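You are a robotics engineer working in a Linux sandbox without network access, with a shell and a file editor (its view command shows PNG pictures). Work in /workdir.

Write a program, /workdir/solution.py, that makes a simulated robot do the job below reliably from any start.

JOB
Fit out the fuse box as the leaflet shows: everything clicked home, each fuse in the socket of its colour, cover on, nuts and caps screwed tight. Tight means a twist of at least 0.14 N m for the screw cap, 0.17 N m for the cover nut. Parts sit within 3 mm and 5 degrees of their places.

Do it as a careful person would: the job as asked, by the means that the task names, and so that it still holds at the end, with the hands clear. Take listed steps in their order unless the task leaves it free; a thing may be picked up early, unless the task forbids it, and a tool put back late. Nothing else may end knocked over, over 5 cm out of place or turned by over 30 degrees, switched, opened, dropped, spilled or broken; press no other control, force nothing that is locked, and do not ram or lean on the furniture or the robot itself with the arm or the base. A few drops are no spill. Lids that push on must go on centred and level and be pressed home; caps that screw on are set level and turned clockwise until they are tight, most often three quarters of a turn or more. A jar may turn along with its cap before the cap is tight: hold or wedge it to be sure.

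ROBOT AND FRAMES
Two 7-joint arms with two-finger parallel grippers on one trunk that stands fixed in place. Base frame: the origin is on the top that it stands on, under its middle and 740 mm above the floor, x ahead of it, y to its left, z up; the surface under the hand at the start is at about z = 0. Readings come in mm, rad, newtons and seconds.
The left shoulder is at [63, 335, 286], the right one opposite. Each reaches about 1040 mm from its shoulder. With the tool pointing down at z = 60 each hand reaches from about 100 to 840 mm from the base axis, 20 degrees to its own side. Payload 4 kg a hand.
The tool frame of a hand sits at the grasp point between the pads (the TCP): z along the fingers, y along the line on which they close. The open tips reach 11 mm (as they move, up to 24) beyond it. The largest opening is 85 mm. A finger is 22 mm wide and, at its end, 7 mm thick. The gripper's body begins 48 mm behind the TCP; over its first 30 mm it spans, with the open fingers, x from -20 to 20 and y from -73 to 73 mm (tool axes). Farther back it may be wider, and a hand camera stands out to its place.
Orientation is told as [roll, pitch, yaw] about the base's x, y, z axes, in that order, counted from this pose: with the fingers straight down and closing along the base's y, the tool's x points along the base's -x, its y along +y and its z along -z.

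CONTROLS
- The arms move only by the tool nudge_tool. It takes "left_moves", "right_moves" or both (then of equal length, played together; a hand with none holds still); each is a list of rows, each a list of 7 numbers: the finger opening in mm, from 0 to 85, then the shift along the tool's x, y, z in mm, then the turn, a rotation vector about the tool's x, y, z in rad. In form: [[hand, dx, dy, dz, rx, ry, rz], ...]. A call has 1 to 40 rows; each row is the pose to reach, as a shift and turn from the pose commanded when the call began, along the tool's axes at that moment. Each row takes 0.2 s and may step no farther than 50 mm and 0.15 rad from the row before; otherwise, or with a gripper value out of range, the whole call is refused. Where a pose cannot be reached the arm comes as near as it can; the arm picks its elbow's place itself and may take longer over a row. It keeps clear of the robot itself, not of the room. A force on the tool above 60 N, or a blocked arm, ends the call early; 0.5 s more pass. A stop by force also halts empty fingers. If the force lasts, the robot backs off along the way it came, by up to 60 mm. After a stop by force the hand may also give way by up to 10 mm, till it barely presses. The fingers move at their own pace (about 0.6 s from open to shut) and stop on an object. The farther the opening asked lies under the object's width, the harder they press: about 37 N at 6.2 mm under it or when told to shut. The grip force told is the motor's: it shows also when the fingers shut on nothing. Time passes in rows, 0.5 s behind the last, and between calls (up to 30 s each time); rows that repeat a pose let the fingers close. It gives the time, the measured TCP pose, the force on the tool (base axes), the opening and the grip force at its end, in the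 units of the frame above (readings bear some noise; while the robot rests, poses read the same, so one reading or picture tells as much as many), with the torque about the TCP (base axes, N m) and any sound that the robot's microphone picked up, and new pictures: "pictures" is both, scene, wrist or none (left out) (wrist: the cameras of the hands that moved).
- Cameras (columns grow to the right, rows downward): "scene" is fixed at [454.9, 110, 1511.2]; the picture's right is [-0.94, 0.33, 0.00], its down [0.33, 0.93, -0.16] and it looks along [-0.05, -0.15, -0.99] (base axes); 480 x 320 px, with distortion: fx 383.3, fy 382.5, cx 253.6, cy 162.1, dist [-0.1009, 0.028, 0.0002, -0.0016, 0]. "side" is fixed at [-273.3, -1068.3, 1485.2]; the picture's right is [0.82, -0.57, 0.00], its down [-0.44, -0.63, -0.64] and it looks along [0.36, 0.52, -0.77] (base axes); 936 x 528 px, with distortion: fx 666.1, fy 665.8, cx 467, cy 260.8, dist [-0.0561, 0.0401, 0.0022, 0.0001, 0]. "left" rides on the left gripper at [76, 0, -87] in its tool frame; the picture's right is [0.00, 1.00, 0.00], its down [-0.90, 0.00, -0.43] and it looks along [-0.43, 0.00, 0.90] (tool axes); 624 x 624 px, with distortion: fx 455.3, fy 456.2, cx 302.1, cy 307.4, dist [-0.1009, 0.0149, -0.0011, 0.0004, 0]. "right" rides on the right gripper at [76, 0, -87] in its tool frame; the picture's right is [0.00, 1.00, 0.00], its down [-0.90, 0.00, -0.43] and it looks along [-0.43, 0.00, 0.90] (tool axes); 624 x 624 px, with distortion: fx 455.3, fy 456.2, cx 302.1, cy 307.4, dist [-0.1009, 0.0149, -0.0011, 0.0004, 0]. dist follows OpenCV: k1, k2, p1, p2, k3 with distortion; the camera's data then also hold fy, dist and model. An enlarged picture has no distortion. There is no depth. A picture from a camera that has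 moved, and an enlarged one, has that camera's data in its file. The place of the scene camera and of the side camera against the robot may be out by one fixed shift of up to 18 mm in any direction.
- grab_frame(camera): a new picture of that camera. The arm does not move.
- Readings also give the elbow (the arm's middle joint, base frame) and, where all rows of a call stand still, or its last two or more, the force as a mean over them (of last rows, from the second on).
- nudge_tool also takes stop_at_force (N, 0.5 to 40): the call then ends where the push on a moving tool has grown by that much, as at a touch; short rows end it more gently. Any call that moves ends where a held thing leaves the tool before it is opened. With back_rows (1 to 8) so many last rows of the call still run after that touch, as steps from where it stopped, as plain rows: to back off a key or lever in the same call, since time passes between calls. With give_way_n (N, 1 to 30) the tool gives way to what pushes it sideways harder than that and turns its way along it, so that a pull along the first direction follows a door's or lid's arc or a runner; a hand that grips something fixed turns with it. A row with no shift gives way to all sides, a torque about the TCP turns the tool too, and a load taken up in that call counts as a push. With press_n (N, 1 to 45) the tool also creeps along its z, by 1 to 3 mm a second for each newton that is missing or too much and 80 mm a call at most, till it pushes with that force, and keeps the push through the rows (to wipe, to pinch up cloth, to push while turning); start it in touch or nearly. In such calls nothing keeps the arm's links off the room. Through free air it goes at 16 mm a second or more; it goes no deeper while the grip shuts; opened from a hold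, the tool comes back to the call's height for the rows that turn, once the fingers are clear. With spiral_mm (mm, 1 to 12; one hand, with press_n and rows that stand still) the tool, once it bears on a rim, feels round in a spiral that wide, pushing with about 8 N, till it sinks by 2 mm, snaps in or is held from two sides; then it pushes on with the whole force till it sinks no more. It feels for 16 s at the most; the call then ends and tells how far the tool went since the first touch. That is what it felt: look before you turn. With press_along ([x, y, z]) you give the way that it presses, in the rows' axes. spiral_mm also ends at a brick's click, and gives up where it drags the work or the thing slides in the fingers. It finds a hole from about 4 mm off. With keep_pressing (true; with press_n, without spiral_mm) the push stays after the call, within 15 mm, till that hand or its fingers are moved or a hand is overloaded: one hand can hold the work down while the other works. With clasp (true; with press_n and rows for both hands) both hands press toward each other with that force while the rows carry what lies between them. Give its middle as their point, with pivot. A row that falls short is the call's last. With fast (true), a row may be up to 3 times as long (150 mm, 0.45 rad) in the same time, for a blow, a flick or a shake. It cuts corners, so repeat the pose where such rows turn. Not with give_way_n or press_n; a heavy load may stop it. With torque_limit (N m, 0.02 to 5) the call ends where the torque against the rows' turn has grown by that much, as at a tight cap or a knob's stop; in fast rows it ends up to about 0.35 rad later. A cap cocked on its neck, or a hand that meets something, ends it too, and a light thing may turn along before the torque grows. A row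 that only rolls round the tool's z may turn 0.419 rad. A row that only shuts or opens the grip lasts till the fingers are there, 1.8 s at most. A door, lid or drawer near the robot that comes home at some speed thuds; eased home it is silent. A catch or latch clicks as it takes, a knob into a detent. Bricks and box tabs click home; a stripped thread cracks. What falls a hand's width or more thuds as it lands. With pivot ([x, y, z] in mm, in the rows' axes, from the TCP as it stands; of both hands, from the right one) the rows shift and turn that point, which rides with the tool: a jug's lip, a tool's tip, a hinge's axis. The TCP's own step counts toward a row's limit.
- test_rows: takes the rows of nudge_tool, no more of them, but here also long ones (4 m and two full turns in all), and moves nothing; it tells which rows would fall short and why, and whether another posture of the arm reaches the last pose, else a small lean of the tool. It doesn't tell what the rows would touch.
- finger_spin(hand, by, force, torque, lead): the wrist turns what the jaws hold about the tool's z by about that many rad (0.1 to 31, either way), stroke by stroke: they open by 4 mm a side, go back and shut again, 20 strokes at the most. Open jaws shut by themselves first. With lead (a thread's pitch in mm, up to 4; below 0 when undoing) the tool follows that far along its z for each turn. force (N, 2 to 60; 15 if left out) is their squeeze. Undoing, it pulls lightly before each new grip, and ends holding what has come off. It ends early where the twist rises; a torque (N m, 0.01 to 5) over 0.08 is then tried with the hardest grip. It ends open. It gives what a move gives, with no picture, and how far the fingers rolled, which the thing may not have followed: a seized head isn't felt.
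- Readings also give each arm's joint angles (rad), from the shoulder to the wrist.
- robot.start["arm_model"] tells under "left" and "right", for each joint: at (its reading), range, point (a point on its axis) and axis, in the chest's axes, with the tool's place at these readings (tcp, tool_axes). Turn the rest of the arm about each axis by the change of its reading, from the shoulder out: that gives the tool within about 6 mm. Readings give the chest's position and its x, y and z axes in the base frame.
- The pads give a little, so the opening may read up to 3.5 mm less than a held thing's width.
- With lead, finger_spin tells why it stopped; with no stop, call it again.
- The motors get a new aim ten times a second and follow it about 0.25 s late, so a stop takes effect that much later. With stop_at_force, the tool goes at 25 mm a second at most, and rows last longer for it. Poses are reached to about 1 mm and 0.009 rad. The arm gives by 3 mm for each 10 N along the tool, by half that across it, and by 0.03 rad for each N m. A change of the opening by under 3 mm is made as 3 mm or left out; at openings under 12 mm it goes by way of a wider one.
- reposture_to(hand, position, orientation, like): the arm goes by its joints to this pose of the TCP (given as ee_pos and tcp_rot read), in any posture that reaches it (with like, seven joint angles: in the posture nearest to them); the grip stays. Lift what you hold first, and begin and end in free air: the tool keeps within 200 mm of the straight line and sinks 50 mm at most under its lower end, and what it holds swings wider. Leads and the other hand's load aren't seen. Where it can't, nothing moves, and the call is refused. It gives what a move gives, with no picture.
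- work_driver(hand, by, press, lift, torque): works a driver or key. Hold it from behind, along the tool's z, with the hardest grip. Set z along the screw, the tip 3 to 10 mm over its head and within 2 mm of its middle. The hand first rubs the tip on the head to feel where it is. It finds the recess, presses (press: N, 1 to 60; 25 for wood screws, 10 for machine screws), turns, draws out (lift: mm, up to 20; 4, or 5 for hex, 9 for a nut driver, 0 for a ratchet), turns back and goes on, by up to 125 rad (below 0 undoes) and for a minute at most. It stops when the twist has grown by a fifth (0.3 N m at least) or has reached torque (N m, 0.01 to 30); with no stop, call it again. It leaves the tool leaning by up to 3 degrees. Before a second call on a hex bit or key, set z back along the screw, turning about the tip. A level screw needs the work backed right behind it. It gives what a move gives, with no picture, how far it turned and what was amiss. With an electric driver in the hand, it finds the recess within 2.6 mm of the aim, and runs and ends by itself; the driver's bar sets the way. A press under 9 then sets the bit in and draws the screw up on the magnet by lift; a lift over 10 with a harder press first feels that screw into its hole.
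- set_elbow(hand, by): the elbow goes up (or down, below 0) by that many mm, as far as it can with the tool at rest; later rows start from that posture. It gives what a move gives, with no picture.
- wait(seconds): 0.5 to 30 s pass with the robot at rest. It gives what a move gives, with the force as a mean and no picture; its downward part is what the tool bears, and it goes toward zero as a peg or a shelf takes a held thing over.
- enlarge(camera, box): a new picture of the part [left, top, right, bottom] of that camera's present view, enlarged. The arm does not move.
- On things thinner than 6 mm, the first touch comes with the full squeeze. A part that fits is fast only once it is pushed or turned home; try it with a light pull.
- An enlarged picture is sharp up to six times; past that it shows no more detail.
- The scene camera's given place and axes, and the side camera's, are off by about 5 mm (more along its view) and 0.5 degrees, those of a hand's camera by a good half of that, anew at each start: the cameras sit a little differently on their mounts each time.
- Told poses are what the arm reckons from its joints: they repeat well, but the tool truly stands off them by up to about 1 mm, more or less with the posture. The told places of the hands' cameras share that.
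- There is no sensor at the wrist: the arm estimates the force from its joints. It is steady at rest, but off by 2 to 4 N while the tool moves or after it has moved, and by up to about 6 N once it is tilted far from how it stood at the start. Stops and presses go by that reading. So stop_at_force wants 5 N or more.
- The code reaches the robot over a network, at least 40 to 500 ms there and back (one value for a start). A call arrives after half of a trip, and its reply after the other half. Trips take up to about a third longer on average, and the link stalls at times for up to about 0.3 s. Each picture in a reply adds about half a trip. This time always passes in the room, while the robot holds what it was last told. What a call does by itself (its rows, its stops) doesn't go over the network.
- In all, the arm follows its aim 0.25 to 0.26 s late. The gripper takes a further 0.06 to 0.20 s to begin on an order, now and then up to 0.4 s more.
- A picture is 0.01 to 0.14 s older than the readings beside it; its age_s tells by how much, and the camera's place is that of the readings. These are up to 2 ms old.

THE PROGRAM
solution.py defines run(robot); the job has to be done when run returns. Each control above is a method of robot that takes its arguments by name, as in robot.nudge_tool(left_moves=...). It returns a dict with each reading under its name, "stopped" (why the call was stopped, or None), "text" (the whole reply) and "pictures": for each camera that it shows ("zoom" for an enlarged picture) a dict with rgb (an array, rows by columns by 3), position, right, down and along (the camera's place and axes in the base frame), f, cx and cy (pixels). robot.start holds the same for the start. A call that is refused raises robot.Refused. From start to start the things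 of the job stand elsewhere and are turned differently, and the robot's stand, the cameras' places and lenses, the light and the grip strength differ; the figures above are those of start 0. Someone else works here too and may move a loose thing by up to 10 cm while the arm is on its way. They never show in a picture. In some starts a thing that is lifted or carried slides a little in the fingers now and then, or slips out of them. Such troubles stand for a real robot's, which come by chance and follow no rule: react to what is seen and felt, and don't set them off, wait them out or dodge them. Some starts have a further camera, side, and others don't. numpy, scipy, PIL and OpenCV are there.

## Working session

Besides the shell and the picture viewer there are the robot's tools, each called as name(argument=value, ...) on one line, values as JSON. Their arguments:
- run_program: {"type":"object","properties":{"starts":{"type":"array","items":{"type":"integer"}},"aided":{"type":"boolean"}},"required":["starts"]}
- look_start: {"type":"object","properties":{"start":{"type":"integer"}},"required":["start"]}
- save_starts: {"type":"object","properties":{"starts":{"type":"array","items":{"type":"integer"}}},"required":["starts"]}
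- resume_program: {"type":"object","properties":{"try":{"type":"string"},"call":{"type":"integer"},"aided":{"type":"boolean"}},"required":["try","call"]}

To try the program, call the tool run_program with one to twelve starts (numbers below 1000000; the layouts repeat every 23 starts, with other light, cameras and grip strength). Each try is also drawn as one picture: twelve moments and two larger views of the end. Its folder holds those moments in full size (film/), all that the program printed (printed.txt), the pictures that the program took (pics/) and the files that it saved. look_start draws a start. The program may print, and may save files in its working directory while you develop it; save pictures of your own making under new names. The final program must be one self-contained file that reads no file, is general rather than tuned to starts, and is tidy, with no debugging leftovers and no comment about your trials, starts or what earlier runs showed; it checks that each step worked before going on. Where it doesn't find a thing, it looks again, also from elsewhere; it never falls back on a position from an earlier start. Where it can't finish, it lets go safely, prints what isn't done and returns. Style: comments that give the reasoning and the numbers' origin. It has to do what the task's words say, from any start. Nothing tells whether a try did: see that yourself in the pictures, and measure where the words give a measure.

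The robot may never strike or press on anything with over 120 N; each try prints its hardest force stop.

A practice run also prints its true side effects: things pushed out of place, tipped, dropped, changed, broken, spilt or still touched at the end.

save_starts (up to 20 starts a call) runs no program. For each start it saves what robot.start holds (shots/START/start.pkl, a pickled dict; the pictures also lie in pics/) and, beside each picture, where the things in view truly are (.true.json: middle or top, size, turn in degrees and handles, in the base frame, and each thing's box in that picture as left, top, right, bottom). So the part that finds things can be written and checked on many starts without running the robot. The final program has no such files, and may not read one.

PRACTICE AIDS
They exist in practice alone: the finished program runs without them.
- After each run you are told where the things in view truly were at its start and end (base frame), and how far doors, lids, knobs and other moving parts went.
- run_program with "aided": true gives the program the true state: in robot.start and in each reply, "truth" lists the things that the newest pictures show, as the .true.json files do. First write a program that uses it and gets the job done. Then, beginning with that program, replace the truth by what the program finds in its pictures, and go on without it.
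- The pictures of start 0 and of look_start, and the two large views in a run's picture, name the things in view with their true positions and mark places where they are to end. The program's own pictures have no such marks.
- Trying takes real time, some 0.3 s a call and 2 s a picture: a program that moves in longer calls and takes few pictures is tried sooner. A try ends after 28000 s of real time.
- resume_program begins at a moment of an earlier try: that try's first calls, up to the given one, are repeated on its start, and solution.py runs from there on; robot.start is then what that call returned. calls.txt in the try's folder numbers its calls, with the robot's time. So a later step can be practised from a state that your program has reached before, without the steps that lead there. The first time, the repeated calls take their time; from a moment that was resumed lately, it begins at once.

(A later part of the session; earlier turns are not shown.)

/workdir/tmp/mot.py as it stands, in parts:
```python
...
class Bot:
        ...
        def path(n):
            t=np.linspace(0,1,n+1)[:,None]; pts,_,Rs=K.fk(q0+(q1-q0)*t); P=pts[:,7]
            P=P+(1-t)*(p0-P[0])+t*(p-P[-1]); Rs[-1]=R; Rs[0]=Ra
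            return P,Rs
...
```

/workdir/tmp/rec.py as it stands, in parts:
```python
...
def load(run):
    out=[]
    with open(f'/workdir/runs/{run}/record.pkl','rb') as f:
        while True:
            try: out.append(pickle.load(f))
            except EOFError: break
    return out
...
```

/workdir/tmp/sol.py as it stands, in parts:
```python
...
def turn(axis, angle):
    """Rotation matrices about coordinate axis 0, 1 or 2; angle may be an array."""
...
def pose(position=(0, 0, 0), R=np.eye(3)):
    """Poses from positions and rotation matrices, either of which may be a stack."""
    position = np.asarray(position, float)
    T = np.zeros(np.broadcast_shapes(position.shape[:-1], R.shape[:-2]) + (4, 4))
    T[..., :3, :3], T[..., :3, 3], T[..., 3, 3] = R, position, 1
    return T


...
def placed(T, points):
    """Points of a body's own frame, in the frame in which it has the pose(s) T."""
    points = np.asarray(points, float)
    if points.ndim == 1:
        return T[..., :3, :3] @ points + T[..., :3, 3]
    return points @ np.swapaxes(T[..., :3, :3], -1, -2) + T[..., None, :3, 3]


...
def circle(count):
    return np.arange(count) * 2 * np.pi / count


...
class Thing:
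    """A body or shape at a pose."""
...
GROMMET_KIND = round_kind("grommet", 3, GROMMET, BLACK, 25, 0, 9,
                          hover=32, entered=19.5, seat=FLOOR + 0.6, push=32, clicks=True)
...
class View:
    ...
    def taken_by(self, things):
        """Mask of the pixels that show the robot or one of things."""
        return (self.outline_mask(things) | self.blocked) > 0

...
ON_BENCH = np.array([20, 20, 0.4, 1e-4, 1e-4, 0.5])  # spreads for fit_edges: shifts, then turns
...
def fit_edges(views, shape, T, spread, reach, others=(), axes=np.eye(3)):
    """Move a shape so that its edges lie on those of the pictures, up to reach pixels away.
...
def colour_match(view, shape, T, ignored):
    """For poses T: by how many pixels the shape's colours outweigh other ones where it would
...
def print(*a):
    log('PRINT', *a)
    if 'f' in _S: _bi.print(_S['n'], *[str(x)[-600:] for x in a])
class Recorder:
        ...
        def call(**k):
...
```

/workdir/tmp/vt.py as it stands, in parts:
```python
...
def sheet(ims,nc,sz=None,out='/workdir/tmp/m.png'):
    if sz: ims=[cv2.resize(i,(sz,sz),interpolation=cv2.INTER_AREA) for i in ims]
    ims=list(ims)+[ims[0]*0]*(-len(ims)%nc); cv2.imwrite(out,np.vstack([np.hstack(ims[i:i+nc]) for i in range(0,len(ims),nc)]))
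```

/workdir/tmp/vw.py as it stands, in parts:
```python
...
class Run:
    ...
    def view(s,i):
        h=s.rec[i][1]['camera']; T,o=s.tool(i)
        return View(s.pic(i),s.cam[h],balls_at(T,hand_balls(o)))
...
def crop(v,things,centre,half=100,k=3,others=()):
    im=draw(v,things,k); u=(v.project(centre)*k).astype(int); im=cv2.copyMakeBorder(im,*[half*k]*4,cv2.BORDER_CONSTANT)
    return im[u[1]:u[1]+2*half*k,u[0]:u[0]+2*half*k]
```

```bash
cd /workdir; cut -c1-170 runs/020_start13/log.txt | grep -v "found\|   box\|held loose\|close look\|last look" | sed -n '3,400p'
```

```text
  36  125.8 STEP grommet real 199
  36  125.8 SURVEY 20 missing [] colours (1, 0, 2, 3) least q 0.75
  36  125.8   plan right final lean 0 0 opening 41.0 cost 4.2 14.3
  46  151.6    held tight [-0.2  -0.54  0.  ] [ 0. -0. -0.] support 0.56
  50  157.3    touch 20.7 [-0.6  0.9] grip 24.5
  51  160.5    !! nudge_tool stopped in row 5 (right hand): it sank and bears again, or is held from two sides; the commanded pose is now the measured one snap
  51  160.5    spiral 16.3 [-1.1 -0.1]  it sank and bears again, or is held fro
  54  163.4    check [ 0.3 -0.2 -1.3] 0.000 support 0.77
  54  163.4 STEP grommet real 256
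  54  163.4   plan right [100. 120.   0.] lean 15 15 opening 41.0 cost 2.4 6.6
  67  187.7   plan right final lean 0 0 opening 41.0 cost 2.0 4.5
  78  205.2    held tight [-0.61 -0.56 -0.  ] [ 0.  0. -0.] support 0.63
  82  211.0    touch 19.1 [-0.5  0.2] grip 24.8
  83  212.8    pressed 16.1 [-0.7  0.2] [-8.6 -9.8 31.2] {'None', 'snap'}
  86  216.5    check [ 0.2  0.1 -0.7] 0.000 support 0.76
  86  216.5 STEP grommet real 335
  86  216.5   plan right [100. 120.   0.] lean 15 15 opening 41.0 cost 4.7 22.3
 100  246.3   plan right final lean 0 0 opening 41.0 cost 1.9 15.4
 111  265.7    held tight [-0.55 -0.39 -0.  ] [-0.  0. -0.] support 0.58
 115  271.3    touch 20.2 [ 0.3 -0.1] grip 24.8
 116  280.6    !! nudge_tool stopped in row 5 (right hand): it sank and bears again, or is held from two sides; the commanded pose is now the measured one snap
 116  280.6    spiral 17.1 [-0.5 -0.4]  it sank and bears again, or is held fro
 119  283.5    check [ 1.  -0.7 -1.2] 0.000 support 0.91
 119  283.5 STEP earth bar real 442
 119  283.5   plan right [ 373. -660.    7.] lean 0 0 opening 80.0 cost 4.8 25.5
 132  335.5   plan right [ 360. -660.    0.] lean 30 60 opening 80.0 cost 9.4 21.7
 147  370.2   plan right final lean 0 0 opening 30.0 cost 7.2 8.6
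 158  394.0    held tight [-0.86 -0.66 -0.  ] [0. 0. 0.] support 0.64
 162  399.7    touch 20.4 [-0.3  0.7] grip 14.0
 163  403.2    !! nudge_tool stopped in row 5 (right hand): it sank and bears again, or is held from two sides; the commanded pose is now the measured one snap
 163  403.2    spiral 16.4 [-1.1  0. ]  it sank and bears again, or is held fro
 166  406.3    check [-0.1  0.2  0.3] 0.008 support 0.84
 166  406.3 STEP neutral bar real 637
 166  406.3   plan right [ 429. -647.    7.] lean 0 0 opening 42.0 cost 3.0 31.2
 179  457.9   plan right [ 420. -640.    0.] lean 45 45 opening 80.0 cost 12.1 21.9
 194  494.9   plan right final lean 0 0 opening 30.0 cost 6.3 7.9
 206  517.1    held tight [ 1.58 -0.34  0.  ] [-0. -0.  0.] support 0.47
 210  522.7    touch 19.7 [ 0.1 -0.4] grip 14.0
 211  537.6    !! nudge_tool stopped in row 5 (right hand): it sank and bears again, or is held from two sides; the commanded pose is now the measured one None
 211  537.6    spiral 18.6 [ 1.  -0.4]  it sank and bears again, or is held fro
 214  541.3    check [-0.2  0.4  0.3] 0.012 support 0.82
 214  541.3 STEP main switch real 865
 214  541.3   plan right [ 460. -640.    0.] lean 30 60 opening 61.0 cost 9.0 24.1
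 229  575.3   plan right final lean 0 0 opening 61.0 cost 3.7 6.6
 240  598.1    held tight [-0.23 -0.48  0.  ] [-0.   0.   0.1] support 0.56
 244  606.6    touch 19.0 [0.4 0.6] grip 44.8
 245  608.4    pressed 17.8 [-0.4  0.2] [-4.  -6.4 25.8] {'None', 'snap'}
 248  612.5    check [ 0.3 -0.3 -1.3] 0.002 support 0.73
 248  612.5 STEP earth-leakage breaker real 971
 248  612.5   plan right [100. 120.   0.] lean 30 60 opening 61.0 cost 11.3 23.9
 263  647.3   plan right final lean 0 0 opening 61.0 cost 3.7 3.7
 274  666.8    held tight [-0.06 -0.42 -0.  ] [-0.  0. -0.] support 0.51
 278  675.0    touch 25.1 [0.7 0.1] grip 44.8
 279  693.0    spiral 19.4 [-1.7 -1.4] 
 280  694.8    pressed 19.0 [-1.7 -1.1] [-4.6 -4.4 24.9] {'None'}
 281  696.7    pressed 17.8 [-0.7 -0.7] [-3.6 -7.5 36. ] {'None', 'snap'}
 284  700.6    check [ 0.8 -0.2 -2.7] 0.009 support 0.95
 284  700.6 STEP timer real 1114
 284  700.6   plan right [ 400. -620.    0.] lean 60 30 opening 61.0 cost 21.8 14.6
 300  742.8   plan right final lean 0 0 opening 61.0 cost 8.1 6.7
 312  770.8    held tight [-0.14 -0.27  0.  ] [ 0. -0. -0.] support 0.18
 316  778.9    touch 23.1 [-0.6 -0.2] grip 45.1
 317  796.3    spiral 22.8 [-1.3 -0.8] 
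 319  799.2 PRINT timer: the right hand fell short of its aim (None)
 325  809.7   plan right final lean 0 0 opening 61.0 cost 4.9 5.2
 336  826.8    held tight [1.57 0.8  0.  ] [-0.  0.  0.] support 0.39
 340  835.2    touch 18.8 [ 0.2 -0.5] grip 44.8
 341  837.0    pressed 17.2 [-0.3 -0.9] [-4.5 -7.7 26.3] {'None', 'snap'}
 344  840.7    check [ 1.9  0.3 -3.6] 0.001 support 0.85
 344  840.7 STEP bell transformer real 1321
 344  840.7   plan right [ 669. -357.   18.] lean 0 0 opening 61.0 cost 4.0 25.5
 357  892.4   plan right [ 640. -340.    0.] lean 45 45 opening 61.0 cost 10.8 20.2
 362  904.2 PRINT bell transformer: the bell transformer isn't where it was
 366  915.7   plan right [ 640. -340.    0.] lean 30 60 opening 61.0 cost 10.4 21.9
 369  926.0   plan right [ 640. -340.    0.] lean 30 60 opening 61.0 cost 6.2 23.3
 372  930.7   plan right [ 640. -340.    0.] lean 30 60 opening 61.0 cost 6.2 21.9
 375  934.8   plan right [ 640. -340.    0.] lean 30 60 opening 61.0 cost 6.1 23.3
 390  964.5   plan right final lean 0 0 opening 61.0 cost 4.6 3.5
 402  984.3    held tight [2.96 1.5  0.  ] [0. 0. 0.] support 0.46
 406  992.1    touch 24.3 [-0.6 -0.7] grip 44.8
 407  994.8    !! nudge_tool stopped in row 5 (right hand): it sank and bears again, or is held from two sides; the commanded pose is now the measured one snap
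 407  994.8    spiral 17.5 [ 0.1 -1.5]  it sank and bears again, or is held fro
 410  997.7    check [ 1.8  0.2 -3.3] 0.001 support 0.85
 410  997.7 STEP green fuse real 1569
 410  997.7   plan left final lean 0 0 opening 37.0 cost 4.3 3.9
 423 1023.3    held tight [2.21 0.42 0.  ] [-0. -0.  0.] support 0.67
 425 1027.5    touch 51.2 [-1.4 -0.2] grip 20.6
 426 1045.6    spiral 41.1 [-4.   1.6] 
 429 1049.5 PRINT green fuse: the left hand fell short of its aim (None)
 435 1061.8   plan left final lean 0 0 opening 37.0 cost 2.2 4.7
 446 1080.1    held tight [0.33 0.34 0.  ] [ 0. -0.  0.] support 0.86
 450 1087.2    touch 38.3 [ 0.1 -0.1] grip 20.6
 451 1089.1    pressed 38.3 [ 0.1 -0.2] [-1.7  0.4  8.4] {'None'}
 454 1092.4    check [ 1.  -0.6  0.8] 0.000 support 0.93
 454 1092.4 STEP red fuse real 1726
 454 1092.4   plan right final lean 0 0 opening 37.0 cost 4.0 4.7
 468 1121.5    held tight [-0.45 -0.6  -0.  ] [-0. -0.  0.] support 0.60
 472 1128.7    touch 38.3 [0.5 0.3] grip 20.6
 473 1130.6    pressed 38.2 [0.8 0.6] [-0.1 -0.4  7.8] {'None'}
 476 1133.8    check [-1.   0.   1.5] 0.000 support 0.90
 476 1133.8 STEP blue fuse real 1786
 476 1133.8   plan left final lean 0 0 opening 37.0 cost 4.3 3.5
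 490 1161.5    held tight [ 0.18  0.5  -0.  ] [ 0.  0. -0.] support 0.81
 494 1168.5    touch 37.9 [-0.1  0.1] grip 20.3
 495 1170.3    pressed 37.8 [-0. -0.] [-1.6  1.6  8.6] {'None'}
 498 1173.6    check [ 0.5 -0.4  1. ] 0.000 support 0.90
 498 1173.6 STEP yellow fuse real 1847
 498 1173.6   plan left final lean 0 0 opening 37.0 cost 2.1 2.9
 509 1190.3    held tight [ 0.31  0.37 -0.  ] [-0.  0. -0.] support 0.81
 513 1197.5    touch 38.5 [0.2 0.1] grip 20.6
 514 1199.3    pressed 38.4 [ 0.2 -0.1] [-0.4  0.7  8. ] {'None'}
 517 1202.8    check [ 0.7 -0.5  1.1] 0.000 support 0.97
 517 1202.8 STEP cover real 1891
 517 1202.8   plan left final lean 0 0 opening 30.0 cost 7.9 3.3
 529 1227.9    held tight [ 0.06  0.11 -0.  ] [-0.  -0.  -0.2] support 0.53
 533 1236.8    touch 16.3 [0.8 0.3] grip 14.0
 534 1238.6    pressed 16.2 [0.9 0.2] [-1.5  2.9 11.7] {'None'}
 537 1242.1    check [-0.2  1.1  0.2] 0.004 support 0.86
 537 1242.1 STEP nut real 1947
 537 1242.1   plan left final lean 0 0 opening 40.7 cost 5.3 2.2
 548 1260.8    held tight [0.14 0.05 0.  ] [ 0. -0.  0.] support 0.67
 552 1266.4    touch 75.0 [1.1 0.8] grip 24.8
 553 1268.3    pressed 75.0 [1.1 0.8] [-1.2 -0.6  4.7] {'None'}
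 554 1330.3    spin {'stopped': None, 'time_s': 1330.3, 'fingers rolled': 14.312, 'strokes': 6}
 554 1330.3    rolled 14.3, tool 5.9 over home
 555 1403.4    spin {'stopped': None, 'time_s': 1403.4, 'fingers rolled': 15.708, 'strokes': 6}
 555 1403.4    rolled 30.0, tool 6.3 over home
 556 1455.4    !! finger_spin the twist at the wrist rose to the torque asked for None
 556 1455.4    spin {'stopped': 'the twist at the wrist rose to the torque asked for', 'time_s': 1455.4, 'fingers rolled': 7.854, 'strokes': 5}
 556 1455.4    rolled 37.9, tool 6.7 over home
 558 1457.0    check [ 1.7  0.6 -0.2] 0.000 support 0.83
 558 1457.0 STEP nut real 2355
 558 1457.0   plan left final lean 0 0 opening 40.7 cost 3.9 2.4
 569 1476.0    held tight [-0.33  0.49 -0.  ] [-0. -0.  0.] support 0.66
 573 1482.0    touch 75.3 [0.8 0.6] grip 24.8
 574 1483.8    pressed 75.3 [0.9 0.6] [0.6 0.  5. ] {'None'}
 575 1543.7    spin {'stopped': None, 'time_s': 1543.7, 'fingers rolled': 13.963, 'strokes': 5}
 575 1543.7    rolled 14.0, tool 5.0 over home
 576 1615.8    spin {'stopped': None, 'time_s': 1615.8, 'fingers rolled': 15.708, 'strokes': 6}
 576 1615.8    rolled 29.7, tool 3.2 over home
 577 1667.8    !! finger_spin the twist at the wrist rose to the torque asked for None
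 577 1667.8    spin {'stopped': 'the twist at the wrist rose to the torque asked for', 'time_s': 1667.8, 'fingers rolled': 8.308, 'strokes': 5}
 577 1667.8    rolled 38.0, tool 2.4 over home
 579 1669.4    check [0.6 0.3 0.3] 0.000 support 0.95
 579 1669.4 STEP cap real 2805
 579 1669.4   plan left final lean 0 0 opening 50.0 cost 2.7 3.1
 590 1688.5    held tight [-0.2   0.07  0.  ] [ 0. -0. -0.] support 0.41
 594 1694.7    touch 71.9 [-0.3  0.2] grip 33.2
 595 1696.5    pressed 71.9 [-0.3  0.2] [-0.8  0.9  4.9] {'None'}
 596 1759.8    spin {'stopped': None, 'time_s': 1759.8, 'fingers rolled': 15.184, 'strokes': 6}
 596 1759.8    rolled 15.2, tool 3.9 over home
 597 1796.8    !! finger_spin the twist at the wrist rose to the torque asked for None
 597 1796.8    spin {'stopped': 'the twist at the wrist rose to the torque asked for', 'time_s': 1796.8, 'fingers rolled': 3.368, 'strokes': 4}
 597 1796.8    rolled 18.6, tool 2.0 over home
 599 1798.6    check [-0.2 -0.7  0.8] 0.000 support 0.52
 599 1798.6 STEP cap real 3024
 599 1798.6   plan right final lean 0 0 opening 50.0 cost 4.3 3.0
 613 1826.2    held tight [-0.3  -0.42  0.  ] [-0. -0. -0.] support 0.44
 617 1833.3    touch 70.9 [-0.7  0.3] grip 33.6
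 618 1835.3    pressed 70.9 [-0.7  0.3] [-2.  -0.3  5.7] {'None'}
 619 1897.5    spin {'stopped': None, 'time_s': 1897.5, 'fingers rolled': 14.137, 'strokes': 6}
 619 1897.5    rolled 14.1, tool 3.4 over home
 620 1936.5    !! finger_spin the twist at the wrist rose to the torque asked for None
 620 1936.5    spin {'stopped': 'the twist at the wrist rose to the torque asked for', 'time_s': 1936.5, 'fingers rolled': 4.259, 'strokes': 4}
 620 1936.5    rolled 18.4, tool 2.9 over home
 622 1938.3    check [ 0.  -0.9  1. ] 0.000 support 0.65
 622 1938.3 STEP cap real 3193
 622 1938.3   plan left [ 140. -120.    0.] lean 15 15 opening 50.0 cost 8.3 8.1
 639 1975.3   plan left final lean 0 0 opening 50.0 cost 2.7 2.8
 650 1995.1    held tight [-0.32 -0.14 -0.  ] [-0. -0.  0.] support 0.42
 654 2001.4    touch 70.5 [-0.8  0.4] grip 33.9
 655 2003.2    pressed 70.5 [-0.8  0.4] [-4.6  1.1  5.2] {'None'}
 656 2069.3    spin {'stopped': None, 'time_s': 2069.3, 'fingers rolled': 17.628, 'strokes': 6}
 656 2069.3    rolled 17.6, tool 1.9 over home
 657 2093.6    !! finger_spin the twist at the wrist rose to the torque asked for None
 657 2093.6    spin {'stopped': 'the twist at the wrist rose to the torque asked for', 'time_s': 2093.6, 'fingers rolled': 1.239, 'strokes': 3}
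 657 2093.6    rolled 18.9, tool 2.0 over home
 659 2095.5    check [-0.3  0.7  0.1] 0.000 support 0.55
 659 2095.5 STEP cap real 3393
 659 2095.5   plan right final lean 0 0 opening 50.0 cost 4.1 3.6
 675 2126.2    held tight [-0.32 -0.38 -0.  ] [-0. -0. -0.] support 0.45
 679 2132.5    touch 71.1 [-0.   0.4] grip 33.6
 680 2134.3    pressed 71.0 [-0.   0.3] [-0.8  2.3  5.9] {'None'}
 681 2196.2    spin {'stopped': None, 'time_s': 2196.2, 'fingers rolled': 13.614, 'strokes': 5}
 681 2196.2    rolled 13.6, tool 4.8 over home
 682 2235.6    !! finger_spin the twist at the wrist rose to the torque asked for None
 682 2235.6    spin {'stopped': 'the twist at the wrist rose to the torque asked for', 'time_s': 2235.6, 'fingers rolled': 4.712, 'strokes': 4}
 682 2235.6    rolled 18.3, tool 2.7 over home
 684 2237.3    check [ 0.8 -1.   0.6] 0.000 support 0.55
 686 2243.0 PRINT END sim 2243 real 3557
```

View /workdir/runs/020_start13/film.png

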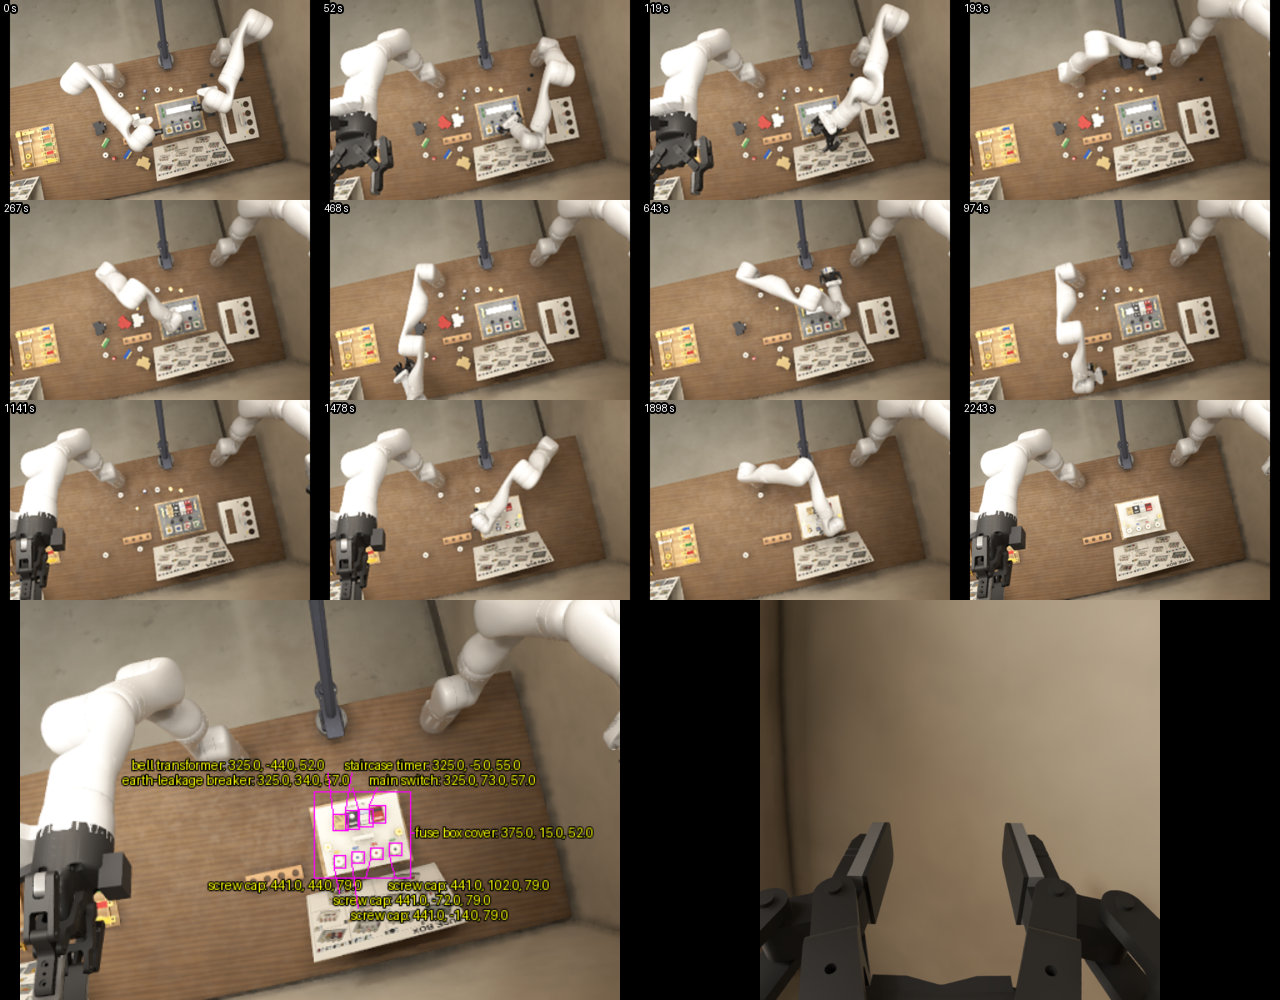

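```bash
cd /workdir; cut -c1-170 runs/020_start8/log.txt | sed -n '/^  58 /,$p' | head -70; cat tmp/rv.py tmp/vw.py
```

```text
  58  161.0    check [ 1.1 -0.8 -0.8] 0.000 support 0.72
  58  161.0 STEP grommet real 258
  58  161.0   plan right final lean 0 0 opening 41.0 cost 1.8 2.7
  61  165.8    close look (array([-0. , -0.4, -0. ]), 'up 1.0 quality 0.72')
  63  167.6    last look [-0.1  0.3 -0.1] 0.000 support 0.75 colour 0.92
  67  174.0    !! reposture_to stopped (right hand): the held thing left the tool; the commanded pose is now the measured one None
  67  174.0 PRINT grommet: the grommet slipped out of the fingers
  71  179.2    found grommet [293. 297.  12.] up 0.0 quality 0.82 []
  71  179.2   plan right [ 87. 120.  12.] lean 0 0 opening 41.0 cost 10.5 23.0
  74  208.8    close look (array([ 0.2,  0.9, -0. ]), 'up -0.0 quality 0.60')
  76  211.0    last look [-0.4 -0.2 -0. ] 0.017 support 0.49 colour 0.87
  84  225.6   plan right [100. 120.   0.] lean 45 45 opening 41.0 cost 8.4 16.8
  87  231.9    close look (array([-3.2,  0.1, -0. ]), 'up 0.0 quality 0.63')
  87  231.9   plan left [ 220. -240.    0.] lean 45 45 opening 41.0 cost 27.1 26.3
  95  269.6    close look (array([ 3.5, -0.2, -0. ]), 'up 0.0 quality 0.67')
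  95  269.6   plan right [100. 120.   0.] lean 45 45 opening 41.0 cost 8.7 16.8
 104  296.5    close look (array([-2.3,  0.6,  0.5]), 'up 1.0 quality 0.48')
 104  296.5   plan right final lean 0 0 opening 41.0 cost 3.1 2.7
 106  300.5    close look (array([ 1.5, -0.2, -0.5]), 'up -0.0 quality 0.62')
 106  300.5 PRINT grommet: the grommet looks different from each side
 106  300.5   plan right [100. 120.   0.] lean 45 45 opening 41.0 cost 7.5 16.8
 109  306.4    close look (array([-2.8, -0. , -0. ]), 'up 0.0 quality 0.68')
 109  306.4   plan left [ 220. -240.    0.] lean 45 45 opening 41.0 cost 22.6 26.2
 118  341.6    close look (array([ 1.2, -0.4,  0. ]), 'up 0.0 quality 0.52')
 118  341.6   plan right [100. 120.   0.] lean 45 45 opening 41.0 cost 8.7 16.8
 127  369.7    close look (array([-1.8,  0.2, -0. ]), 'up 0.0 quality 0.58')
 127  369.7   plan left [ 220. -240.    0.] lean 60 30 opening 41.0 cost 25.3 19.4
 135  399.3    close look (array([ 4. , -0.5,  0. ]), 'up 0.0 quality 0.76')
 135  399.3 PRINT grommet: the grommet looks different from each side
 137  402.7   plan right [100. 120.   0.] lean 45 45 opening 41.0 cost 8.7 16.8
 142  422.0    refused: it found no way there; nothing moved
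 147  429.5    close look (array([-0.1,  0.7, -0. ]), 'up 0.0 quality 0.60')
 149  431.8    last look [-0.5  0.1 -0. ] 0.003 support 0.47 colour 0.80
 158  455.7   plan right final lean 0 0 opening 41.0 cost 3.3 6.4
 161  462.2    close look (array([-0.5,  0.8, -0.1]), 'up -1.0 quality 0.83')
 161  462.2   plan right [111. 114.  12.] lean 60 30 opening 41.0 cost 15.1 30.9
 165  497.9    close look (array([-1.9,  1.5,  0.1]), 'up 1.0 quality 0.69')
 165  497.9   plan right final lean 0 0 opening 41.0 cost 6.1 6.4
 168  508.3    close look (array([ 2.1, -1.7, -0.1]), 'up -1.0 quality 0.85')
 168  508.3   plan right [111. 114.  12.] lean 60 30 opening 41.0 cost 15.1 30.9
 172  541.9    close look (array([-1.9,  2.2,  0.1]), 'up 1.0 quality 0.67')
 172  541.9 PRINT grommet: the grommet looks different from each side
 174  545.4   plan right final lean 0 0 opening 41.0 cost 7.0 7.3
 177  555.0    close look (array([ 1.6, -2. , -0.1]), 'up -1.0 quality 0.84')
 177  555.0   plan right [ 89. 126.  12.] lean 45 45 opening 41.0 cost 12.0 37.0
 181  589.5    close look (array([ 0.2, -0.2,  0. ]), 'up -1.0 quality 0.74')
 183  591.4    last look [-0.4  0.1 -0.2] 0.000 support 0.88 colour 0.93
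 190  616.1 PRINT grommet: the right arm finds no clear way
 196  639.7   plan right [111. 114.  12.] lean 15 15 opening 41.0 cost 6.2 26.3
 199  659.6    close look (array([-1.4,  3.3, -0. ]), 'up -0.0 quality 0.71')
 201  661.4    last look [ 0.   0.4 -0.1] 0.005 support 0.68 colour 0.67
 209  675.7 EXTRA
 211  679.5    box 180 [ 0.    0.   -0.01] [374.5  14.8  -0.1] support 0.86
 213  685.2    box 90 [-0. -0. -0.] [375.   14.5   0.1] support 0.92
 216  694.5    box 300 [-0. -0. -0.] [374.8  14.7   0.1] support 0.89
 216  694.5    mount [ 4.98  1.21 -2.81] [-1.  -0.8  0. ] box [374.8  14.6   0. ] -0.0052 misfit [-0.  -0.4 -0.3  0.4  0.2  0.1 -0.3  0.2  0.1 -0.2 -0.3 -0.2  0.5 -0.3  0
 216  694.5 PRINT Not done: grommet, grommet, earth bar, neutral bar, main switch, earth-leakage breaker, timer, bell transformer, green fuse, red fuse, blue fuse, yellow
 218  700.8 PRINT END sim 701 real 1065
import sys; sys.path.insert(0,'/workdir/tmp')
from rec import *
# rv.py run call call ... -> tmp/m.png
rec=load(sys.argv[1]); ims=[]
for c in map(int,sys.argv[2:]):
    r=rec[c][2]; cam=list(r['pictures'])[0]; im=pic(r,cam)['rgb'][:,:,::-1].copy(); im=cv2.resize(im,(624,624)); cv2.putText(im,str(c),(5,20),0,.7,(0,255,255),2); ims.append(im)
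nc=min(len(ims),2 if len(ims)<5 else 3)
if nc==3: ims=[cv2.resize(i,(480,480),interpolation=cv2.INTER_AREA) for i in ims]
ims+= [ims[0]*0]*(-len(ims)%nc); cv2.imwrite('/workdir/tmp/m.png',np.vstack([np.hstack(ims[i:i+nc]) for i in range(0,len(ims),nc)]))
"""views from a recorded run, with the run's calibration (parsed from printed.txt)"""
import re
from vt import *
from rec import load, pic
class Run:
    def __init__(s, run):
        s.rec=load(run); s.new=int(run[:3])>18; import os; f=f'/workdir/runs/{run}/log.txt'; s.text=open(f if os.path.exists(f) else f'/workdir/runs/{run}/printed.txt').read(); s.cam={h:Camera() for h in HANDS}; s.box={}
        for m in re.finditer(r'(\d+) +[\d.]+ +mount \[(.*?)\] \[(.*?)\] box \[(.*?)\]',s.text.split('EXTRA')[0]):
            h=s.rec[int(m[1])][1]['camera']; f=lambda t:np.array(t.split(),float)
            s.cam[h].mount=pose(f(m[2]),Rotation.from_rotvec(f(m[3])/1000).as_matrix()); s.box[h]=f(m[4])
        for i,(n,k,r) in enumerate(s.rec[:40]):
            if n=='grab_frame': s.view(i)
    def tool(s,i,h=None):
        h=h or s.rec[i][1]['camera']
        while isinstance(s.rec[i][2],str) or h+'_ee_pos' not in s.rec[i][2]: i-=1
        r=s.rec[i][2]; return pose(r[h+'_ee_pos'],rpy(r[h+'_tcp_rot'])), r[h+'_opening']
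    def view(s,i):
        h=s.rec[i][1]['camera']; T,o=s.tool(i)
        return View(s.pic(i),s.cam[h],balls_at(T,hand_balls(o)))
    def pic(s,i):
        h=s.rec[i][1]['camera']; p=pic(s.rec[i][2],h)
        if s.new: p['position']=placed(s.tool(i)[0],(inverse(s.tool(0,h)[0])@camera_pose(s.rec[0][2]['pictures'][h]))[:3,3])
        return p
def crop(v,things,centre,half=100,k=3,others=()):
    im=draw(v,things,k); u=(v.project(centre)*k).astype(int); im=cv2.copyMakeBorder(im,*[half*k]*4,cv2.BORDER_CONSTANT)
    return im[u[1]:u[1]+2*half*k,u[0]:u[0]+2*half*k]
```

```bash
cd /workdir; cut -c1-170 runs/020_start10/log.txt | sed -n '/STEP neutral/,$p' | head -50;  cut -c1-170 runs/020_start12/log.txt | sed -n '/slipped/,$p' | head -50
```

```text
 155  342.1 STEP neutral bar real 559
 155  342.1   plan left [ 480. -500.    0.] lean 30 60 opening 80.0 cost 8.9 36.0
 161  387.1    close look (array([-1.5,  0.7, -0. ]), 'up -0.0 quality 0.75')
 163  389.1    last look [ 1.3 -0.6 -0.1] 0.005 support 0.68 colour 0.61
 168  397.1    refused: it found no way there; nothing moved
 175  413.1   plan right final lean 0 0 opening 30.0 cost 5.3 8.6
 181  427.4    close look (array([-0.5, -5.7,  0. ]), 'up 1.0 quality 0.19')
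 182  427.4 PRINT neutral bar: the neutral bar isn't where it was
 186  433.1    found neutral bar [ 479. -505.   13.] up 1.0 quality 0.77 ['neutral bar']
 186  433.1   plan right final lean 0 0 opening 30.0 cost 6.5 7.4
 188  437.0    close look (array([ 0.3, -0.7,  0. ]), 'up 1.0 quality 0.16')
 189  437.0 PRINT neutral bar: the neutral bar isn't where it was
 193  443.4    found neutral bar [ 479. -505.   13.] up 1.0 quality 0.77 ['neutral bar']
 193  443.4   plan right final lean 0 0 opening 30.0 cost 6.6 9.8
 195  447.9    close look (array([ 0.2, -0.7,  0. ]), 'up 1.0 quality 0.27')
 196  447.9 PRINT neutral bar: the neutral bar isn't where it was
 210  468.1    found neutral bar [ 480. -505.   13.] up 1.0 quality 0.79 ['neutral bar']
 210  468.1   plan right final lean 0 0 opening 30.0 cost 5.8 8.6
 212  474.9    close look None
 213  474.9 PRINT neutral bar: the neutral bar isn't where it was
 215  479.4    found neutral bar [ 481. -506.   13.] up 1.0 quality 0.84 ['neutral bar']
 215  479.4   plan right final lean 0 0 opening 30.0 cost 6.6 7.4
 217  483.5    close look (array([-15.6,   0.2,  19. ]), 'up -0.0 quality 0.40')
 217  483.5   plan right [ 473. -511.   32.] lean 0 0 opening 30.0 cost 4.3 26.4
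 219  514.9    close look None
 220  514.9 PRINT neutral bar: the neutral bar isn't where it was
 222  519.1    found neutral bar [ 481. -506.   13.] up 1.0 quality 0.71 ['neutral bar']
 222  519.1   plan right final lean 0 0 opening 30.0 cost 10.6 11.0
 226  533.2    close look (array([13.1, -0.9, 18.9]), 'up 0.0 quality 0.35')
 226  533.2   plan right [ 591. -393.   32.] lean 15 15 opening 30.0 cost 3.3 27.6
 228  565.6    close look (array([-14.7,   1.4, -19. ]), 'up 1.0 quality 0.09')
 229  565.6 PRINT neutral bar: the neutral bar isn't where it was
 236  581.6    found neutral bar [ 479. -506.   13.] up 1.0 quality 0.70 ['neutral bar']
 236  581.6   plan right final lean 0 0 opening 30.0 cost 9.9 11.0
 240  592.1    close look (array([-0.3,  0.1,  0. ]), 'up 1.0 quality 0.17')
 241  592.1 PRINT neutral bar: the neutral bar isn't where it was
 241  592.1 EXTRA
 243  596.2    box 0 [-0. -0.  0.] [325.2 114.9   0.3] support 0.79
 245  601.4    box 90 [-0.  0.  0.] [325.5 114.4   0.3] support 0.79
 248  613.6    box 270 [-0. -0.  0.] [325.5 114.5   0.6] support 0.79
 248  613.6    mount [ 1.93  1.51 -1.04] [-4.2  4.4  0. ] box [325.4 114.6   0. ] 0.0025 misfit [-0.5 -0.2 -0.2  0.1  0.3 -0.2  0.3 -0.1  0.4  0.3 -0.3 -0.  -0.  -0.9  0.
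 248  613.6 PRINT Not done: neutral bar, main switch, earth-leakage breaker, timer, bell transformer, green fuse, red fuse, blue fuse, yellow fuse, cover, nut, nut, cap, 
 250  619.4 PRINT END sim 619 real 1015
  82  197.0 PRINT grommet: the grommet slipped out of the fingers
  96  222.2    found grommet [215.  25.  12.] up 0.0 quality 0.72 []
  96  222.2 PRINT grommet: the grommet can't be gripped where it is
 100  232.1    found grommet [215.  24.  13.] up 1.0 quality 0.58 ['grommet']
 100  232.1   plan right final lean 0 0 opening 33.0 cost 19.1 12.9
 102  243.8    close look (array([2.4, 2.5, 0. ]), 'up -1.0 quality 0.46')
 102  243.8   plan right [ 67. 120.  12.] lean 45 45 opening 41.0 cost 20.8 50.5
 106  276.2    close look (array([-0.9, -0.5, -0.5]), 'up 0.0 quality 0.46')
 106  276.2 PRINT grommet: the grommet can't be gripped where it is
 114  299.9    found grommet [217.  24.  12.] up 0.0 quality 0.77 ['grommet']
 114  299.9 PRINT grommet: the grommet can't be gripped where it is
 120  309.1    found grommet [217.  22.  13.] up 1.0 quality 0.67 ['grommet']
 120  309.1   plan right [ 80. 120.   0.] lean 15 15 opening 41.0 cost 12.9 18.4
 122  316.2    close look (array([-0. ,  3.4, -0.5]), 'up -0.0 quality 0.61')
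 122  316.2 PRINT grommet: the grommet can't be gripped where it is
 130  328.6    found grommet [215.  25.  13.] up -0.0 quality 0.55 ['grommet']
 130  328.6 PRINT grommet: the grommet can't be gripped where it is
 132  331.6    found grommet [216.  25.  13.] up 0.0 quality 0.61 ['grommet']
 132  331.6 PRINT grommet: the grommet can't be gripped where it is
 134  334.8    found grommet [215.  24.  12.] up 0.0 quality 0.58 ['grommet']
 134  334.8   plan right [ 69. 126.  12.] lean 30 30 opening 41.0 cost 22.6 40.4
 137  361.2    close look (array([5. , 1.3, 0.5]), 'up 1.0 quality 0.55')
 137  361.2   plan right final lean 0 0 opening 33.0 cost 11.0 13.9
 139  366.4    close look (array([-1.9, -1. ,  0. ]), 'up 1.0 quality 0.47')
 141  368.2    last look [-1.2 -0.3  0. ] 0.000 support 0.35 colour 0.86
 143  371.4 PRINT grommet: the fingers shut to 28.1 mm on a grommet of 25.0 mm
 146  375.4 EXTRA
 148  377.7    box 300 [-0. -0. -0.] [374.2  15.4   0.5] support 0.83
 150  383.5    box 210 [-0.  0. -0.] [374.   15.7   0.1] support 0.87
 153  393.4    box 30 [ 0. -0. -0.] [374.5  15.9   0.5] support 0.89
 153  393.4    mount [-0.28 -2.56  2.85] [-2.6 -4.9  0. ] box [374.2  15.8   0. ] -0.0002 misfit [ 0.2 -0.1  0.3 -0.1  0.1 -0.4 -0.1 -0.   0.2 -0.  -0.1 -0.1  0.  -0.2  0
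 153  393.4 PRINT Not done: grommet, earth bar, neutral bar, main switch, earth-leakage breaker, timer, bell transformer, green fuse, red fuse, blue fuse, yellow fuse, co
 155  403.7 PRINT END sim 404 real 635
```

```bash
cd /workdir/tmp; cat vt.py; cat > cr.py <<'EOF'
"""cr.py run x y z half call... : crops round a point -> m.png"""
from vw import *
R=Run(sys.argv[1]); c=np.array(sys.argv[2:5],float); half=int(sys.argv[5]); ims=[]
for i in map(int,sys.argv[6:]):
    v=R.view(i); im=crop(v,[],c,half,max(1,150//half)); im=cv2.resize(im,(300,300)); cv2.putText(im,str(i),(5,20),0,.6,(0,255,255),2); ims.append(im)
nc=min(len(ims),4); ims+=[ims[0]*0]*(-len(ims)%nc); cv2.imwrite('/workdir/tmp/m.png',np.vstack([np.hstack(ims[i:i+nc]) for i in range(0,len(ims),nc)]))
EOF
python cr.py 020_start8 92 120 12 40 87 95 104 106 109 118 135 147 161 165 168 199
```

```text
import sys,pickle,json,time
sys.path.insert(0,'/workdir/tmp')
from sol import *
from builtins import print
np.set_printoptions(precision=2,suppress=True,linewidth=170)
def rpy(r): return Rotation.from_euler('xyz',r).as_matrix()@TOOL_DOWN
def handballs(p,R,op):
    b=hand_balls(op); return np.c_[placed(pose(p,R),b[:,:3]),b[:,3]]
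def startview(n,h,cam=None):
    st=pickle.load(open(f'/workdir/shots/{n}/start.pkl','rb'))
    return View(st['pictures'][h],cam or Camera(),handballs(st[h+'_ee_pos'],rpy(st[h+'_tcp_rot']),85))
def shotview(s,cam=None): return View(s['pic'],cam or Camera(),handballs(*s['pose'],s['opening']))
PAL=np.array([[0,0,255],[0,255,0],[255,0,0],[0,220,255],[255,255,255],[120,0,120]])
def classim(v):
    im=(v.maps[:6,...,None]*PAL[:,None,None]).max(0); im[v.wood]=np.maximum(im[v.wood],[20,50,70]); return im.astype(np.uint8)
def draw(v,things,k=1,mask=True):
    im=np.clip(v.smooth[:,:,::-1],0,255).astype(np.uint8).copy()
    if mask:
        c,_=cv2.findContours(v.blocked,cv2.RETR_LIST,cv2.CHAIN_APPROX_NONE); cv2.drawContours(im,c,-1,(0,255,0),1)
    im=cv2.resize(im,None,fx=k,fy=k,interpolation=cv2.INTER_CUBIC)
    for t in things:
        P=placed(t.T,t.shape.outline(placed(inverse(t.T),v.eye))[0]); P=P[v.unhidden(P,things)]
        for u in ((v.project(P)+.5)*k-.5).round().astype(int): im[u[1]:u[1]+1+(k>1),u[0]:u[0]+1+(k>1)]=(255,0,255)
        if hasattr(t,'kind'): u=(v.project(t.centre)*k).astype(int); cv2.putText(im,'%s %.2f'%(t.kind.name[:9],t.quality),(int(u[0])-20,int(u[1])-14*k),0,.42,(255,255,0),1)
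    return im
def sheet(ims,nc,sz=None,out='/workdir/tmp/m.png'):
    if sz: ims=[cv2.resize(i,(sz,sz),interpolation=cv2.INTER_AREA) for i in ims]
    ims=list(ims)+[ims[0]*0]*(-len(ims)%nc); cv2.imwrite(out,np.vstack([np.hstack(ims[i:i+nc]) for i in range(0,len(ims),nc)]))
```

View /workdir/tmp/m.png

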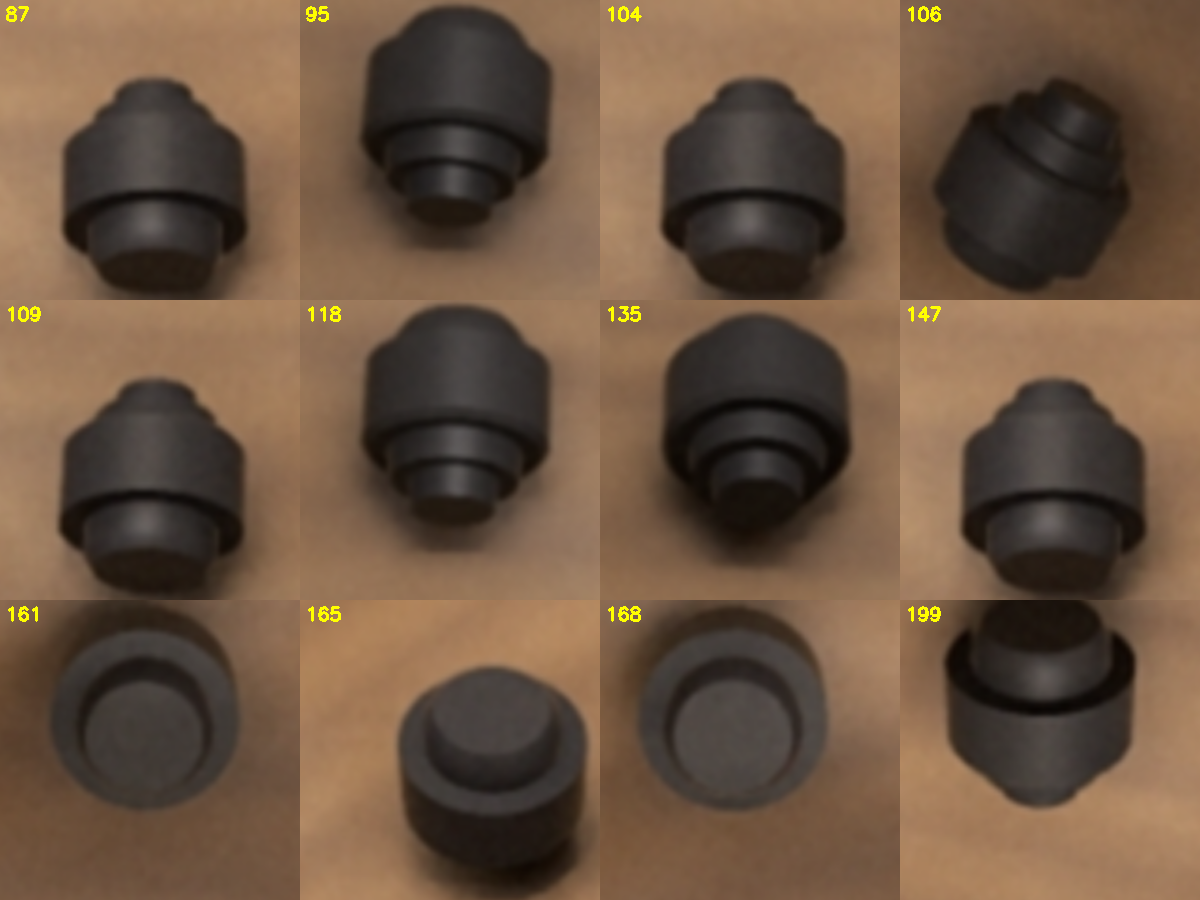

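```bash
cd /workdir/tmp; cat rec.py; cat > t27.py <<'EOF'
import sys,glob,os; sys.path.insert(0,'/workdir/tmp')
from rec import load
import numpy as np
for d in sorted(glob.glob('/workdir/runs/*')):
    run=os.path.basename(d)
    if len(sys.argv)>1 and run<sys.argv[1] or not os.path.exists(d+'/record.pkl'): continue
    try: rec=load(run)
    except Exception as e: print(run,'x'); continue
    out=[]; held={}; n=0
    for i,(name,k,r) in enumerate(rec):
        if not isinstance(r,dict) or 'left_opening' not in r: continue
        for h in('left','right'):
            mv=k.get(h+'_moves'); w=r[h+'_opening']
            if mv and mv[-1][0]==0 and h not in held and w>5: held[h]=(r['time_s'],w,np.array(r[h+'_ee_pos'])); n+=1
            elif h in held and (mv and mv[-1][0]>0 or name=='finger_spin'): del held[h]
            elif h in held and (abs(w-held[h][1])>3 or 'left the tool' in (r.get('stopped') or '')):
                out.append('grip#%d w%.0f +%.1fs %s at %s from %s'%(n,held[h][1],r['time_s']-held[h][0],name[:5],np.round(r[h+'_ee_pos']),held[h][2].round())); del held[h]
    if n: print(run,n,'grips',out)
EOF
python t27.py
```

```text
import pickle, sys, numpy as np, cv2
def load(run):
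    out=[]
    with open(f'/workdir/runs/{run}/record.pkl','rb') as f:
        while True:
            try: out.append(pickle.load(f))
            except EOFError: break
    return out
def pic(reply, cam):
    p=dict(reply['pictures'][cam]); p['rgb']=cv2.imdecode(p['rgb'], cv2.IMREAD_UNCHANGED); return p
def show(rec,a,b):
    for i in range(a,min(b+1,len(rec))):
        name,k,r=rec[i]
        hand='left' if (k.get('hand')=='left' or 'left_moves' in k or k.get('camera')=='left') else 'right'
        kk={x:(('%d rows last %s'%(len(v),np.round(v[-1],2).tolist())) if x.endswith('_moves') else np.round(v,2).tolist() if isinstance(v,list) else v) for x,v in k.items() if x not in('like','hand','camera')}
        if isinstance(r,str): print(i,name,hand,kk,'REFUSED',r); continue
        if name in('grab_frame','enlarge'): print(i,name,hand); continue
        print(i,name[:5],hand,kk,'\n      t',r.get('time_s'),'pos',r.get(hand+'_ee_pos'),'rot',r.get(hand+'_tcp_rot'),'F',r.get(hand+'_force'),'open',r.get(hand+'_opening'),r.get(hand+'_finger_force'),'|',r.get('stopped'),r.get('heard'))
if __name__=='__main__':
    show(load(sys.argv[1]),int(sys.argv[2]),int(sys.argv[3]))
015_start1 2 grips []
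016_start1 6 grips []
018_start1 2 grips []
018_start11 3 grips []
018_start5 5 grips ['grip#5 w25 +7.7s nudge at [395. 165. 100.] from [201. 660.  33.]']
018_start6 13 grips []
018_start8 15 grips []
020_start10 7 grips []
020_start12 4 grips ['grip#3 w25 +4.1s repos at [319.  33. 155.] from [100. 124.  33.]']
020_start13 34 grips []
020_start8 6 grips ['grip#2 w25 +3.2s repos at [276. 161. 146.] from [241. 187.  32.]']
```

```bash
cd /workdir/tmp; python cr.py 020_start10 480 -505 13 90 181 188 195 212 217 226 228 240
```

```text
(no output)
```

View /workdir/tmp/m.png

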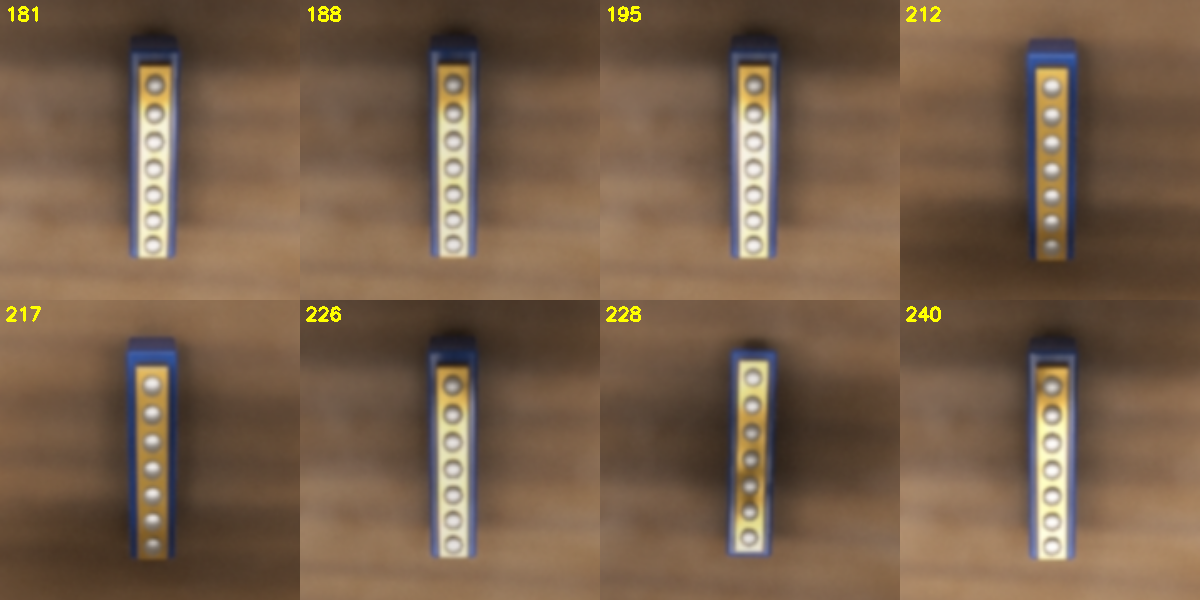

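```bash
cd /workdir/tmp; cat > t28.py <<'EOF'
from vw import *
R=Run('020_start8'); k=GROMMET_KIND; ims=[]
for i in (87,95,135,165):
    v=R.view(i); ign=v.taken_by([]); out=[]
    for rest,yaws in ((0,[0]),(2,[0]),(1,circle(24)[:12]),(1,circle(24)[12:])):
        best=None
        for yaw in yaws:
            T=pose((88,120,0) if i<160 else (100,120,0),turn(2,yaw))@k.rests[rest]
            T,s=fit_edges([v],k.shape,T,ON_BENCH,14); sc=colour_match(v,k.shape,T,ign)
            if best is None or s*s*sc[0]>best[0]: best=(s*s*sc[0],s,sc,T)
        print(i,rest,'%.0f s %.2f col %.0f/%.0f'%(best[0],best[1],*best[2][:2]),best[3][:3,2])
        ims.append(cv2.resize(crop(v,[Thing(k.shape,best[3])],placed(best[3],k.shape.centre),45,4),(300,300),interpolation=cv2.INTER_AREA))
sheet(ims,4)
EOF
python t28.py
```

```text
87 0 164 s 0.36 col 1302/2047 [-0.  0.  1.]
87 2 13 s 0.21 col 310/2158 [-0.  0. -1.]
87 1 145 s 0.34 col 1231/1910 [-0.45  0.89 -0.  ]
87 1 188 s 0.38 col 1319/1991 [ 0.76 -0.65  0.  ]
95 0 10 s 0.28 col 121/2186 [-0.  0.  1.]
95 2 249 s 0.35 col 1979/2286 [ 0.  0. -1.]
95 1 483 s 0.53 col 1748/2126 [-0.99  0.13  0.  ]
95 1 720 s 0.64 col 1762/2123 [-1.   -0.03 -0.  ]
135 0 25 s 0.40 col 154/2253 [-0. -0.  1.]
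135 2 155 s 0.32 col 1497/2281 [ 0.  0. -1.]
135 1 426 s 0.52 col 1574/2043 [-1.    0.02 -0.  ]
135 1 570 s 0.59 col 1636/2045 [-1.    0.03  0.  ]
165 0 800 s 0.67 col 1800/1984 [ 0. -0.  1.]
165 2 835 s 0.68 col 1780/2132 [-0.  0. -1.]
165 1 575 s 0.61 col 1541/1965 [-0.75  0.66 -0.  ]
165 1 620 s 0.59 col 1758/1966 [ 0.77 -0.63 -0.  ]
```

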